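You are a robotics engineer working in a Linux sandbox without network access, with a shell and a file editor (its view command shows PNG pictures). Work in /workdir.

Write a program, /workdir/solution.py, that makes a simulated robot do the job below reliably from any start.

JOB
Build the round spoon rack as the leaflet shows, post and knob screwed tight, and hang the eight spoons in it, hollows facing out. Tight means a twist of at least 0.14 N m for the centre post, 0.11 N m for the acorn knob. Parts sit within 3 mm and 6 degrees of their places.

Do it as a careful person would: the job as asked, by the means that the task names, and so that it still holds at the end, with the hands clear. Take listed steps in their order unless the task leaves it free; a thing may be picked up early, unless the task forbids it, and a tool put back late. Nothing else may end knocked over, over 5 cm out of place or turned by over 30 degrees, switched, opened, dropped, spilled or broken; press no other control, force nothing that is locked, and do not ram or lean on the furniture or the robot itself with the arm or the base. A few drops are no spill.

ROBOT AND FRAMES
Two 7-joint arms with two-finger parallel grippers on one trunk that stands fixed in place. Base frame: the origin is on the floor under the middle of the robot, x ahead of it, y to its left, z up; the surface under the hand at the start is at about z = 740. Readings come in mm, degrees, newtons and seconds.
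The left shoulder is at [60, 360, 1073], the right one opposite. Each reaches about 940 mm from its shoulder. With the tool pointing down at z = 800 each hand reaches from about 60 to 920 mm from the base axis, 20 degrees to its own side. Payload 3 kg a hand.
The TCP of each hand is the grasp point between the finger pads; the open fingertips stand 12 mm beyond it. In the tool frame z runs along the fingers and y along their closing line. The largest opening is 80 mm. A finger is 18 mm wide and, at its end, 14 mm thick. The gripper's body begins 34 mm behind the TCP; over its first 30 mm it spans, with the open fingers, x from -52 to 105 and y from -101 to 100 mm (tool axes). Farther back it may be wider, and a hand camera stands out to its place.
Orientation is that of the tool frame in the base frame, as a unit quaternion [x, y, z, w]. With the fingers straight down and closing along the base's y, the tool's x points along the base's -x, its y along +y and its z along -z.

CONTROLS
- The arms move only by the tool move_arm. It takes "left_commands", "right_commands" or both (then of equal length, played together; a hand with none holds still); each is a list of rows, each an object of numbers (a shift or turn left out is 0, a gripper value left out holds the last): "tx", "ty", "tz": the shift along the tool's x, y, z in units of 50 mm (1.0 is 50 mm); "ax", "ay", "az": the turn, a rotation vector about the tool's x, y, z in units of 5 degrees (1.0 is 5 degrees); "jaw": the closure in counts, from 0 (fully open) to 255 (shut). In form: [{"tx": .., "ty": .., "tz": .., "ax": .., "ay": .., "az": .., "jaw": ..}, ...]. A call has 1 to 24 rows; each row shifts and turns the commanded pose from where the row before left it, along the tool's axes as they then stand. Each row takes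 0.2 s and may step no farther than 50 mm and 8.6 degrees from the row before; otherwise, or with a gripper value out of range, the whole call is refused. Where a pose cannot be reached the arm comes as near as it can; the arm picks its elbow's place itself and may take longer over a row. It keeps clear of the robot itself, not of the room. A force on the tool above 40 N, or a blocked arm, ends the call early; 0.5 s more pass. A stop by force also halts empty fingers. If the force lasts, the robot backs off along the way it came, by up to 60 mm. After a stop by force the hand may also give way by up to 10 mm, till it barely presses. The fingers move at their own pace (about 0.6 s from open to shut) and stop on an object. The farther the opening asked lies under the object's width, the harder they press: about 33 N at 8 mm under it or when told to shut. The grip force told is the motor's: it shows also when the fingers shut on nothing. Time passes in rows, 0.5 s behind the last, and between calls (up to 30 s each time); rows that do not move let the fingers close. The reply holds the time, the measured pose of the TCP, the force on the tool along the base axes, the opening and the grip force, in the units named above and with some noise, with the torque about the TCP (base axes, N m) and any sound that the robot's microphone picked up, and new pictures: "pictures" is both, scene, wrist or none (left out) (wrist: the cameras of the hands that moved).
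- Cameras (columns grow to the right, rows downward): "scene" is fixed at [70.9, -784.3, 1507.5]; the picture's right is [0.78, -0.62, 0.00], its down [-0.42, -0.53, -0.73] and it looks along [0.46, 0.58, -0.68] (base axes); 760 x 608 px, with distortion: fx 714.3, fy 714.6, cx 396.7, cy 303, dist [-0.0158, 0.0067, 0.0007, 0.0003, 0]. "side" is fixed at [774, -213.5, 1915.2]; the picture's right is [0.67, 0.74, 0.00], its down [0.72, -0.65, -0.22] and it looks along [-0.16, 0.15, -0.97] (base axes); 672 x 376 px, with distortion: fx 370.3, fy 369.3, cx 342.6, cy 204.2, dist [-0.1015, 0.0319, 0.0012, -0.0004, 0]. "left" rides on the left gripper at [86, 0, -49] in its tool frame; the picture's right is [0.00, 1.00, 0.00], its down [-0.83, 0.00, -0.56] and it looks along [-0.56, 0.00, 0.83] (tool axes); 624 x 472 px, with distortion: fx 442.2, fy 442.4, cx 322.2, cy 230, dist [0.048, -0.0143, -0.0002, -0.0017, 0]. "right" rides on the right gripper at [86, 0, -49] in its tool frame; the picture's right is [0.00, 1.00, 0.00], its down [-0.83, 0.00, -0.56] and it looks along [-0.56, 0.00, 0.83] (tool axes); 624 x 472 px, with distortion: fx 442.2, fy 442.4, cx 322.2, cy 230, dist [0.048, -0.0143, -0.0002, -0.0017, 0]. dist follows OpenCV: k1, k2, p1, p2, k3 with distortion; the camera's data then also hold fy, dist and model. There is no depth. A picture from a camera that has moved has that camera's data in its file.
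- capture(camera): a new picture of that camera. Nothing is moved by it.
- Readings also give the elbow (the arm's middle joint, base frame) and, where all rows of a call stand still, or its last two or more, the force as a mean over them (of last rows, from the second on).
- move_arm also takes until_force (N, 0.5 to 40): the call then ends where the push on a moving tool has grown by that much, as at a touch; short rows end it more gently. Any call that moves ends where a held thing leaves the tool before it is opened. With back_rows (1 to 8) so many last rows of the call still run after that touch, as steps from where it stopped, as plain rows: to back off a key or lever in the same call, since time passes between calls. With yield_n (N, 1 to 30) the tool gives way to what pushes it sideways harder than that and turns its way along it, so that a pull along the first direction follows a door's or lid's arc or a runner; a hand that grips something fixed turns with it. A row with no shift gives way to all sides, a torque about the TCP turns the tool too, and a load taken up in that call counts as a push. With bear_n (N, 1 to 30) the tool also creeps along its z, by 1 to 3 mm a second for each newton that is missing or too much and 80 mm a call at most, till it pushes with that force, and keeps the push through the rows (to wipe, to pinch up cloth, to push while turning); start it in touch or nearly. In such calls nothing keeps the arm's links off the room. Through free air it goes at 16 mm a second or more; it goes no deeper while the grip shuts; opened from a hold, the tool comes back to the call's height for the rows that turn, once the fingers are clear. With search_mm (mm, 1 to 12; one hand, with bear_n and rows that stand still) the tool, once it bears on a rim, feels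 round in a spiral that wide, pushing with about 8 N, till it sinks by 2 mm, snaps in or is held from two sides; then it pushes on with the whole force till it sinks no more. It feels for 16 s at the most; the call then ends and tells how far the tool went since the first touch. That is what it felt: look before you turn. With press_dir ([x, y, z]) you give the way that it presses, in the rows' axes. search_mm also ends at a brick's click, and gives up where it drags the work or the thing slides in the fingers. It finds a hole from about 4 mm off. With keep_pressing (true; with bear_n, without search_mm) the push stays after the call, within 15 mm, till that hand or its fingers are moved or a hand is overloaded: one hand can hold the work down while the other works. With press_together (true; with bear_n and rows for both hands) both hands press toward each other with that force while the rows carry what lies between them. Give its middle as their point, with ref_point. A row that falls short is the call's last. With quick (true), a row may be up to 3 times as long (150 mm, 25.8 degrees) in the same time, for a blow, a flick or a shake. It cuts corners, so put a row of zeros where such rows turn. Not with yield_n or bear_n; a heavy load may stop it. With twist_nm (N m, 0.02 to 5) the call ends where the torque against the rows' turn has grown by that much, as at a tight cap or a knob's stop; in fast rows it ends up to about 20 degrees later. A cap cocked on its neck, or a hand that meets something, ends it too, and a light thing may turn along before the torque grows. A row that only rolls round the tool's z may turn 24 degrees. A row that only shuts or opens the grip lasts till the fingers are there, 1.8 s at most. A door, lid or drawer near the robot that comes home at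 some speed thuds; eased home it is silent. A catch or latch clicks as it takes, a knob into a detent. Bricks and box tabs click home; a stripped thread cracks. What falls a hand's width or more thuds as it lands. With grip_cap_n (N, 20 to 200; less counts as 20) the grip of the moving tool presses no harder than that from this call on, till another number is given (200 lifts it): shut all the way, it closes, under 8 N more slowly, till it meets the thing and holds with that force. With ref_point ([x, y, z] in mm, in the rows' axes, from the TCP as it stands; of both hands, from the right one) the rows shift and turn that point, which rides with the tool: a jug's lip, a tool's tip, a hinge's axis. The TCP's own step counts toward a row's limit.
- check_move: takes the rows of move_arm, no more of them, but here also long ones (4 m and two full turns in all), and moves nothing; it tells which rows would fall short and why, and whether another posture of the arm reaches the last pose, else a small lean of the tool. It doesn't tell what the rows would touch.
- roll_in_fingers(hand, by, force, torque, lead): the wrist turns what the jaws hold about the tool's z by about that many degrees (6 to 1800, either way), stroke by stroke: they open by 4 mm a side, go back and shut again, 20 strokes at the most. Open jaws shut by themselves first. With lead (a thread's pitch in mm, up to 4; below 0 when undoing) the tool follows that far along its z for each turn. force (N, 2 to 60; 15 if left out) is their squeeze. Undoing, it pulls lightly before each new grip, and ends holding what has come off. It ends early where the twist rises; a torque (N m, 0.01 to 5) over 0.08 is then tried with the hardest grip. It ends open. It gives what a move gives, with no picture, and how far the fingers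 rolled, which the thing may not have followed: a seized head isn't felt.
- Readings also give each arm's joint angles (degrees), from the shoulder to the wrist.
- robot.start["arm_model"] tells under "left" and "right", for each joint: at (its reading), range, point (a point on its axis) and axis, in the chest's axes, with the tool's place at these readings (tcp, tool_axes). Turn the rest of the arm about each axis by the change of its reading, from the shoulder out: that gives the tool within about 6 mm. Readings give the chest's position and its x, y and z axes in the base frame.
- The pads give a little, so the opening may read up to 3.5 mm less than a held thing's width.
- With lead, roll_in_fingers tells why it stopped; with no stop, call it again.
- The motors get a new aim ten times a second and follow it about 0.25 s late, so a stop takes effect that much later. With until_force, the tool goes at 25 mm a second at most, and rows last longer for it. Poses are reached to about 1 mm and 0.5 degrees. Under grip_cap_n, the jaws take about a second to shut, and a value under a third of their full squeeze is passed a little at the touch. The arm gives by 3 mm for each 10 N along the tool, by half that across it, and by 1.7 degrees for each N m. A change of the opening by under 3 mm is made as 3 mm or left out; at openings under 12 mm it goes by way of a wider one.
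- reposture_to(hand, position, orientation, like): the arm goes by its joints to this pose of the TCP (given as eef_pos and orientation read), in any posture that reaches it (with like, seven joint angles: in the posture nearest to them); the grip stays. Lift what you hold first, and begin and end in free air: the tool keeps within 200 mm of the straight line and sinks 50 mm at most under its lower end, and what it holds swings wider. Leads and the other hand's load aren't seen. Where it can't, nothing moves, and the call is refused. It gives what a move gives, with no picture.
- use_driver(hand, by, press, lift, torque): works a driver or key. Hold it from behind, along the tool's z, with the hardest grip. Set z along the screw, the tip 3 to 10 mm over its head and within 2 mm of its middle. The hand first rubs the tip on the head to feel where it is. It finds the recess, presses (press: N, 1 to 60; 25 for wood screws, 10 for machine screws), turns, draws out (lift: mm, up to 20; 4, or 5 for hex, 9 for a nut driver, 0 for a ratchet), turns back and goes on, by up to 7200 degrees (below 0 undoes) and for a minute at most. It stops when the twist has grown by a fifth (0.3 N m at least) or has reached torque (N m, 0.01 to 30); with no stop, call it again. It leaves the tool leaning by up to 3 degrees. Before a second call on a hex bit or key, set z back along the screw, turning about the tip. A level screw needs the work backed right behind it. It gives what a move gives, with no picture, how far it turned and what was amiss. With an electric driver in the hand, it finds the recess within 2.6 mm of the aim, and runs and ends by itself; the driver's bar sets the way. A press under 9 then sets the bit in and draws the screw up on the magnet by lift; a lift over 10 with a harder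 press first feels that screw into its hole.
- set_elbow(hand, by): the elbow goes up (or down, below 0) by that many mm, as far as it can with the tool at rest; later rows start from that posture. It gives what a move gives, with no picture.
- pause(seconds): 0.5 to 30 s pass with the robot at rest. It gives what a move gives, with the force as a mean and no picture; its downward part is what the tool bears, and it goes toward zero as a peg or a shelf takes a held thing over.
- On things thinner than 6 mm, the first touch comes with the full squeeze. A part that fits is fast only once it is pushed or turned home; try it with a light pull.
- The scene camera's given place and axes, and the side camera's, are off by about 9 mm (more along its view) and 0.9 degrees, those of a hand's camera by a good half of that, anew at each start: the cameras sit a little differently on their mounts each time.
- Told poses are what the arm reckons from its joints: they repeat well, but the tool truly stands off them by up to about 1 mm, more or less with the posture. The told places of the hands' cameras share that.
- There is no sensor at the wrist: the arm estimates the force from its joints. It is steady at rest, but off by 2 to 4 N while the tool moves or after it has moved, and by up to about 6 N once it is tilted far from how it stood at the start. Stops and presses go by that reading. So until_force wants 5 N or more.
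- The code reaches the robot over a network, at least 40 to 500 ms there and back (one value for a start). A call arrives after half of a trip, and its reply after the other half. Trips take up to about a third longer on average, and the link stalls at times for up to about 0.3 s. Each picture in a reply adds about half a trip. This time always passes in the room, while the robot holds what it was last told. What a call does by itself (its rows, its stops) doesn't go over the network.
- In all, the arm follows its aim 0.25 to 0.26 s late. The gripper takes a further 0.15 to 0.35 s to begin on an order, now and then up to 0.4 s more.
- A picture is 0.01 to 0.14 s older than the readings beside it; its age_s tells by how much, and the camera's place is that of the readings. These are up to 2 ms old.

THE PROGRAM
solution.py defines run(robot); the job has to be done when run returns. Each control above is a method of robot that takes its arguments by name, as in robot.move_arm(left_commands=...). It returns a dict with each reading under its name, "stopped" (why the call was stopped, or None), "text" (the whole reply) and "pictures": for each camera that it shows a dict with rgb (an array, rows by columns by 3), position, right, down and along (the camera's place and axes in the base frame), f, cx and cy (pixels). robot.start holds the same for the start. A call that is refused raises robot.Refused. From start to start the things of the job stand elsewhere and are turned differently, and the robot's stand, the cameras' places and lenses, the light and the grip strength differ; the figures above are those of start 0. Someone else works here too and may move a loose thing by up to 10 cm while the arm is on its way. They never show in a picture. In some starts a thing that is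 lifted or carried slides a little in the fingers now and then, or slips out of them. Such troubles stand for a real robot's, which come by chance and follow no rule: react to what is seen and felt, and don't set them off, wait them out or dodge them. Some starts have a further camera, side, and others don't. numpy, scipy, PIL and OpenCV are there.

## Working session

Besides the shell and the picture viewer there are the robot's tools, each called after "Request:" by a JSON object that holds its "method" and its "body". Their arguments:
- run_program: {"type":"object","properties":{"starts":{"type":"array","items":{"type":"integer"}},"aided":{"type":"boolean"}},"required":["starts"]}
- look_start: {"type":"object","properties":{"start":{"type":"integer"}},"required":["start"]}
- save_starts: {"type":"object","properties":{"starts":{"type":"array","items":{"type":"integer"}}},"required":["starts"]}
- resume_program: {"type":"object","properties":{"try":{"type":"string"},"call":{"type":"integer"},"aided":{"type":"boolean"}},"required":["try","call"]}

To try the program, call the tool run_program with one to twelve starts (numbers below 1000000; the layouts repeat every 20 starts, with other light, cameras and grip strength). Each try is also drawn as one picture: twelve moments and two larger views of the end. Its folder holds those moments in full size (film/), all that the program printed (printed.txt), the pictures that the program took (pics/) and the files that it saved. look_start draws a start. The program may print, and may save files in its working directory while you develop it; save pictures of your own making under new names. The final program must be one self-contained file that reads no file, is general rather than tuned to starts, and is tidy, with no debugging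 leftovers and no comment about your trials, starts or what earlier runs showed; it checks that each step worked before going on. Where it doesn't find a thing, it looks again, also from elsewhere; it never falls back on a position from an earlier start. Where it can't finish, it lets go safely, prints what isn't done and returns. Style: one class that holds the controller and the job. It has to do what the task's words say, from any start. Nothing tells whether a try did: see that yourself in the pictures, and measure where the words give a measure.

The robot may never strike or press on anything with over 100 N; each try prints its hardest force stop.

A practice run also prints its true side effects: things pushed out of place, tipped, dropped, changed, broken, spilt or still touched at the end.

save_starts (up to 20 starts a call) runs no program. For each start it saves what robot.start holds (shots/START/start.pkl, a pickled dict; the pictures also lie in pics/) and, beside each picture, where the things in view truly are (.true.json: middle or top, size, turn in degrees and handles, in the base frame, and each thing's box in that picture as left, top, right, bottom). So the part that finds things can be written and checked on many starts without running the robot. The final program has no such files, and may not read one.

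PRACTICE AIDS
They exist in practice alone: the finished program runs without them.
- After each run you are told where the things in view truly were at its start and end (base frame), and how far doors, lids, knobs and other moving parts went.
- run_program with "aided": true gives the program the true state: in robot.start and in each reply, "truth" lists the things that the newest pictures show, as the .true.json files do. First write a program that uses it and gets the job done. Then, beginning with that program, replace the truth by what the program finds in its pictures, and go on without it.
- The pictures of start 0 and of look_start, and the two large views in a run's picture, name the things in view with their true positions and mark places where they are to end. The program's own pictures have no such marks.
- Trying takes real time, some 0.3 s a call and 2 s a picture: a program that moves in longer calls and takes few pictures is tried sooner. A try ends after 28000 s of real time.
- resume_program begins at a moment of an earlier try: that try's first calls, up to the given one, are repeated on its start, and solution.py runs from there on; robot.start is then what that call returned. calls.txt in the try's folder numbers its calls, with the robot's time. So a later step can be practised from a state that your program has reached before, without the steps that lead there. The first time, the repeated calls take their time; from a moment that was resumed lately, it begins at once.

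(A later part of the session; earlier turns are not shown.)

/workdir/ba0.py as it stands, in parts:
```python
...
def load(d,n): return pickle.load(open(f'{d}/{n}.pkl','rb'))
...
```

View /workdir/v/a.png

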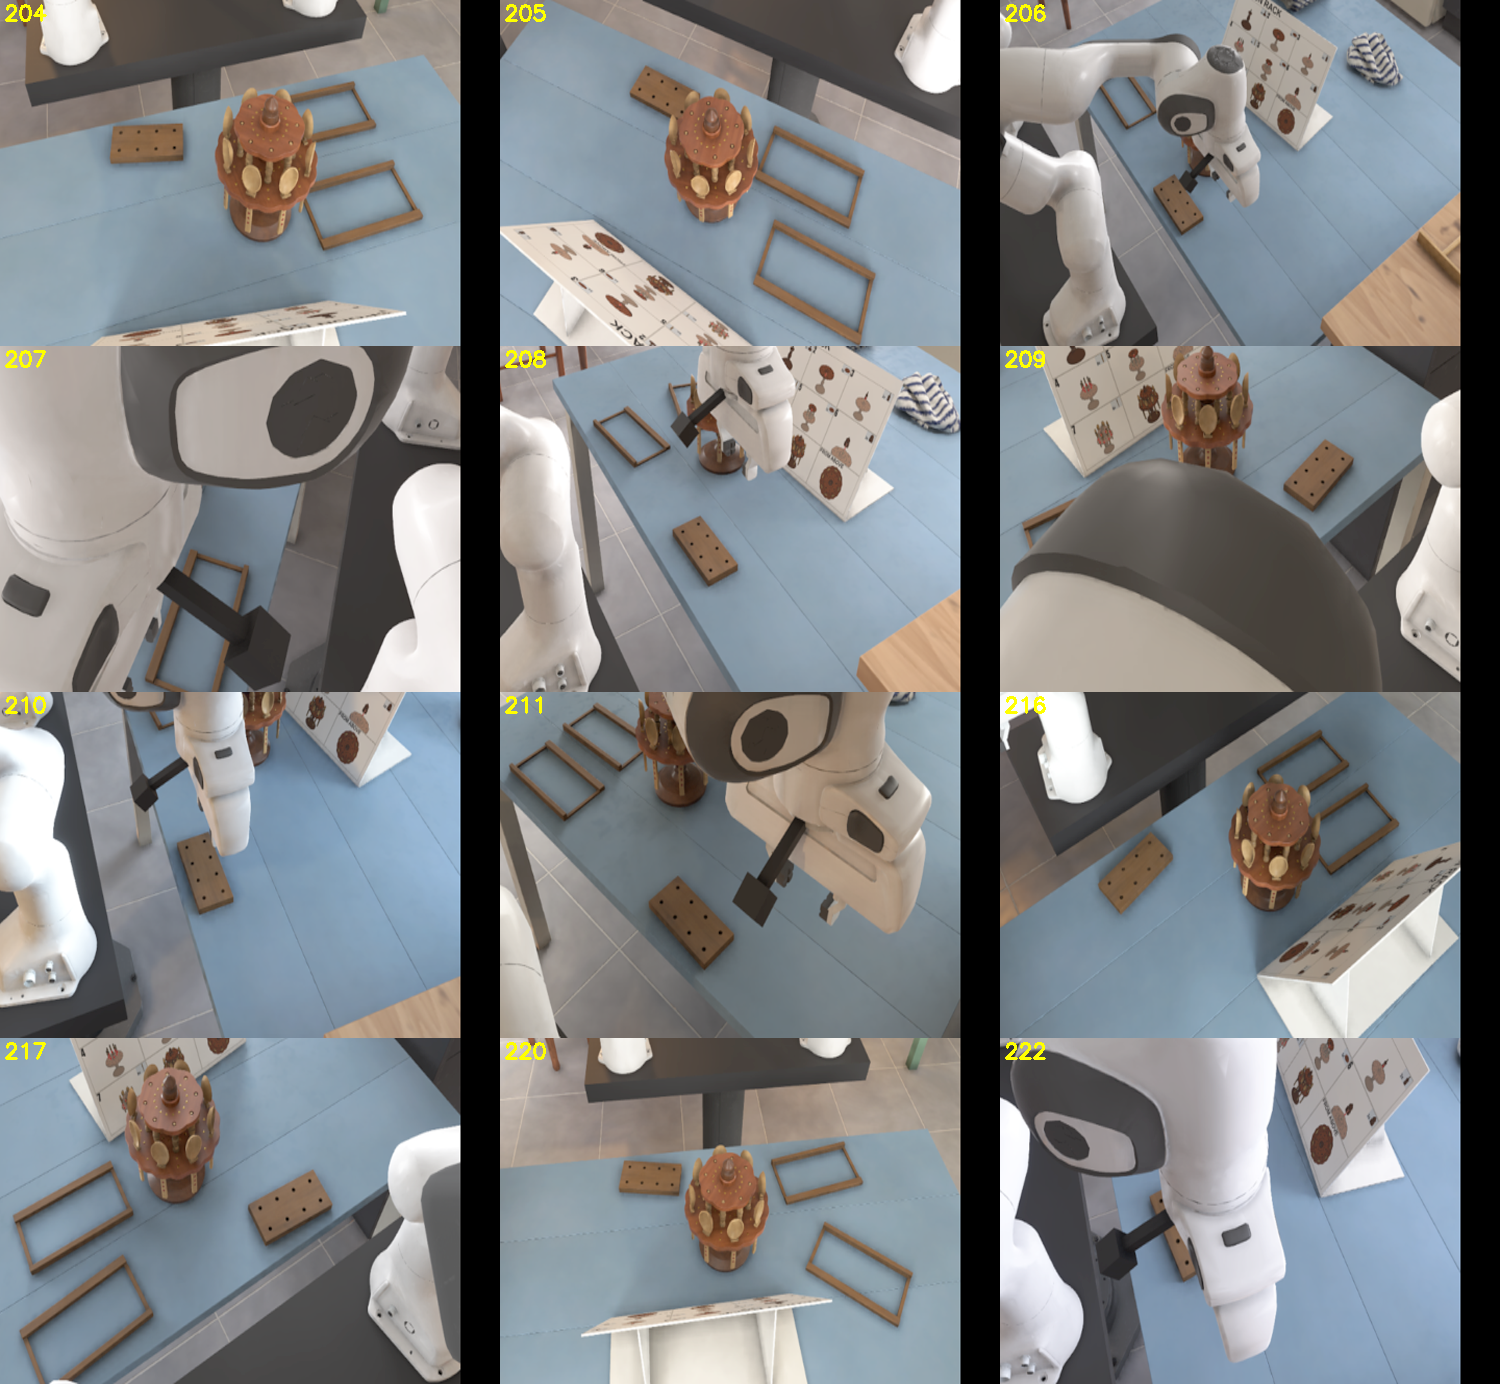

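View /workdir/v/b.png

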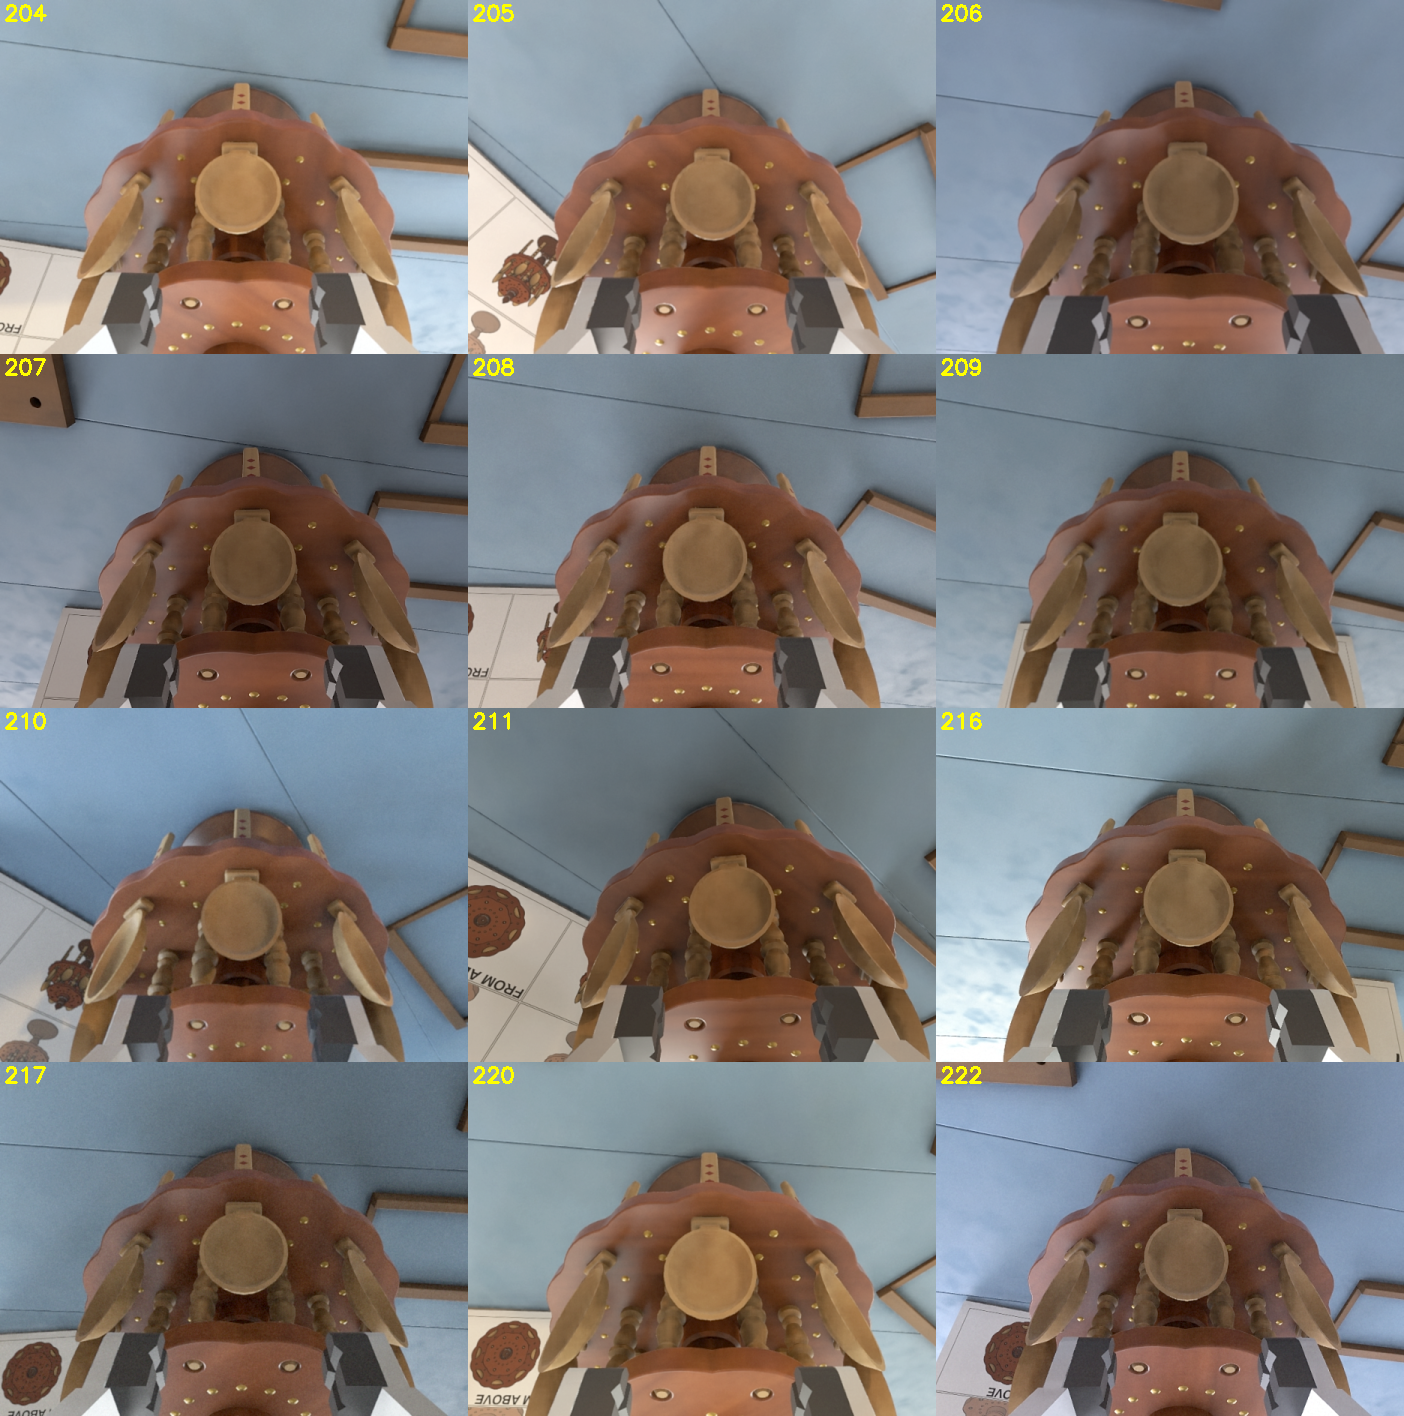

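```bash
cd /workdir && cmp solution.py runs/064_start204/solution.py && echo same_as_run && grep -n -i -E 'open\(|pickle|truth|log\(|imwrite|\.save|TODO' solution.py; grep -n -E '^class |^def run|print\(' solution.py; tail -5 solution.py; python3 - <<'E'
import glob,re,json,numpy as np,cv2
from PIL import Image
ends={206:(560,-175),207:(553,51),208:(631,-31),210:(613,-3),211:(675,-8),222:(480,-97)}
ims=[]
for s,xy in ends.items():
    d=f'runs/064_start{s}'
    fs=sorted(glob.glob(d+'/pics/*_right.png')+glob.glob(d+'/pics/*_left.png'),key=lambda f:int(re.findall(r'(\d+)_(?:right|left)',f)[0]))
    got=0
    for f in fs[::-1]:
        try: c=json.load(open(f[:-4]+'.json'))
        except FileNotFoundError: continue
        l=(np.r_[xy,975]-c['position'])@np.array([c['right'],c['down'],c['along']]).T
        im=Image.open(f); w,h=im.size
        u,v=c['f']*l[:2]/l[2]+[c['cx'],c['cy']]
        if l[2]>150 and .15*w<u<.85*w and .05*h<v<.72*h:
            im=cv2.resize(np.array(im.convert('RGB')),(500,378),interpolation=cv2.INTER_AREA); im=np.uint8(255*(im/255)**.75)
            cv2.putText(im,f"{s} {f.split('/')[-1]} of {fs[-1].split('/')[-1][:3]}",(4,20),0,.6,(255,255,0),2); ims.append(im); got=1; break
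    print(s,got)
ims+=[ims[0]*0]*(-len(ims)%3)
Image.fromarray(np.vstack([np.hstack(ims[i:i+3]) for i in range(0,len(ims),3)])).save('v/a.png')
E
```

```text
same_as_run
353:    red, green, blue = np.log(colour).transpose(2, 0, 1)
723:class Trouble(Exception):
727:class OutOfReach(Trouble):
731:class RackBuilder:
1973:                print(f"Trouble: {trouble}.")
1996:        print("Not done: " + "; ".join(left) + "." if left else "The rack is built and its eight spoons hang in it.")
1999:def run(robot):
        print("Not done: " + "; ".join(left) + "." if left else "The rack is built and its eight spoons hang in it.")


def run(robot):
    RackBuilder(robot).do_job()
206 1
207 1
208 1
210 1
211 1
222 1
```

View /workdir/v/a.png

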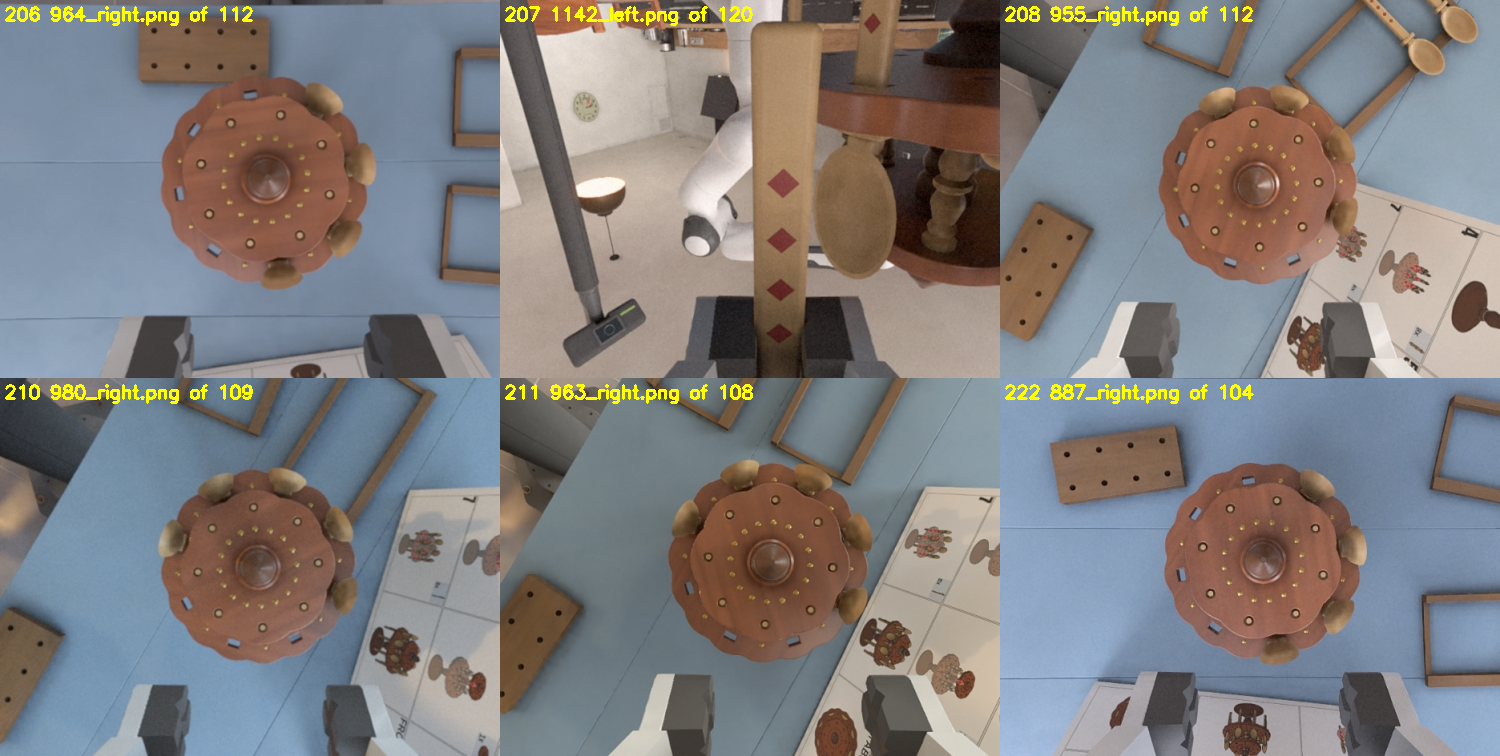

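```bash
cd /workdir && python3 - <<'E'
import glob,re,json,numpy as np,cv2
from PIL import Image
d='runs/064_start207'
fs=sorted(glob.glob(d+'/pics/*_right.png'),key=lambda f:int(re.findall(r'(\d+)_right',f)[0]))
ims=[]
for f in fs[::-1]:
    c=json.load(open(f[:-4]+'.json'))
    if c['along'][2]<-0.95 and np.hypot(c['position'][0]-553,c['position'][1]-51)<130:
        print(f); ims.append(np.uint8(255*(np.array(Image.open(f).convert('RGB'))/255)**.7))
        if len(ims)==2: break
Image.fromarray(np.hstack(ims)).save('v/a.png')
print('last camera place',json.load(open(fs[-1][:-4]+'.json'))['position'])
E
```

```text
runs/064_start207/pics/1045_right.png
runs/064_start207/pics/680_right.png
last camera place [386.1, 23.5, 1020.9]
```

View /workdir/v/a.png

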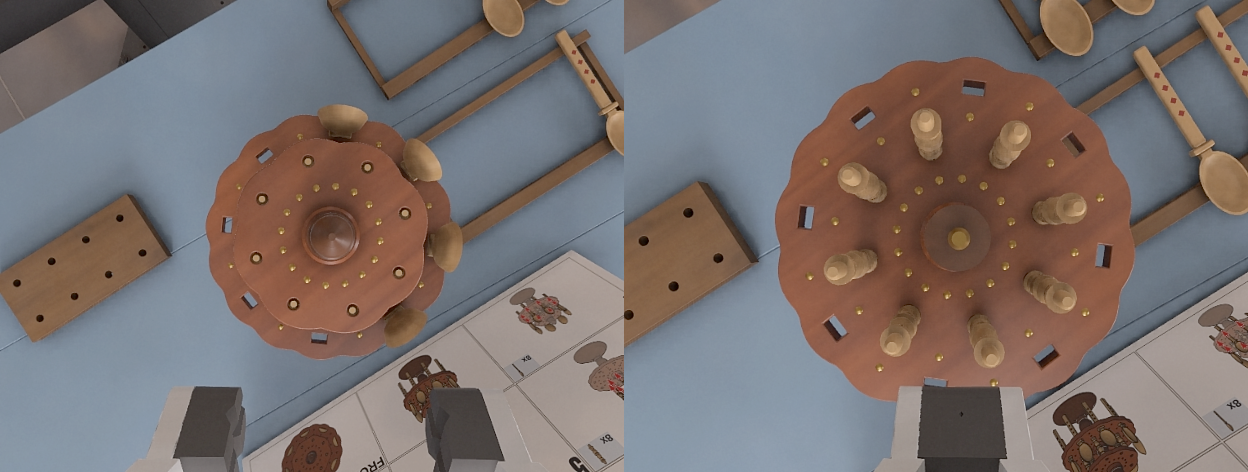

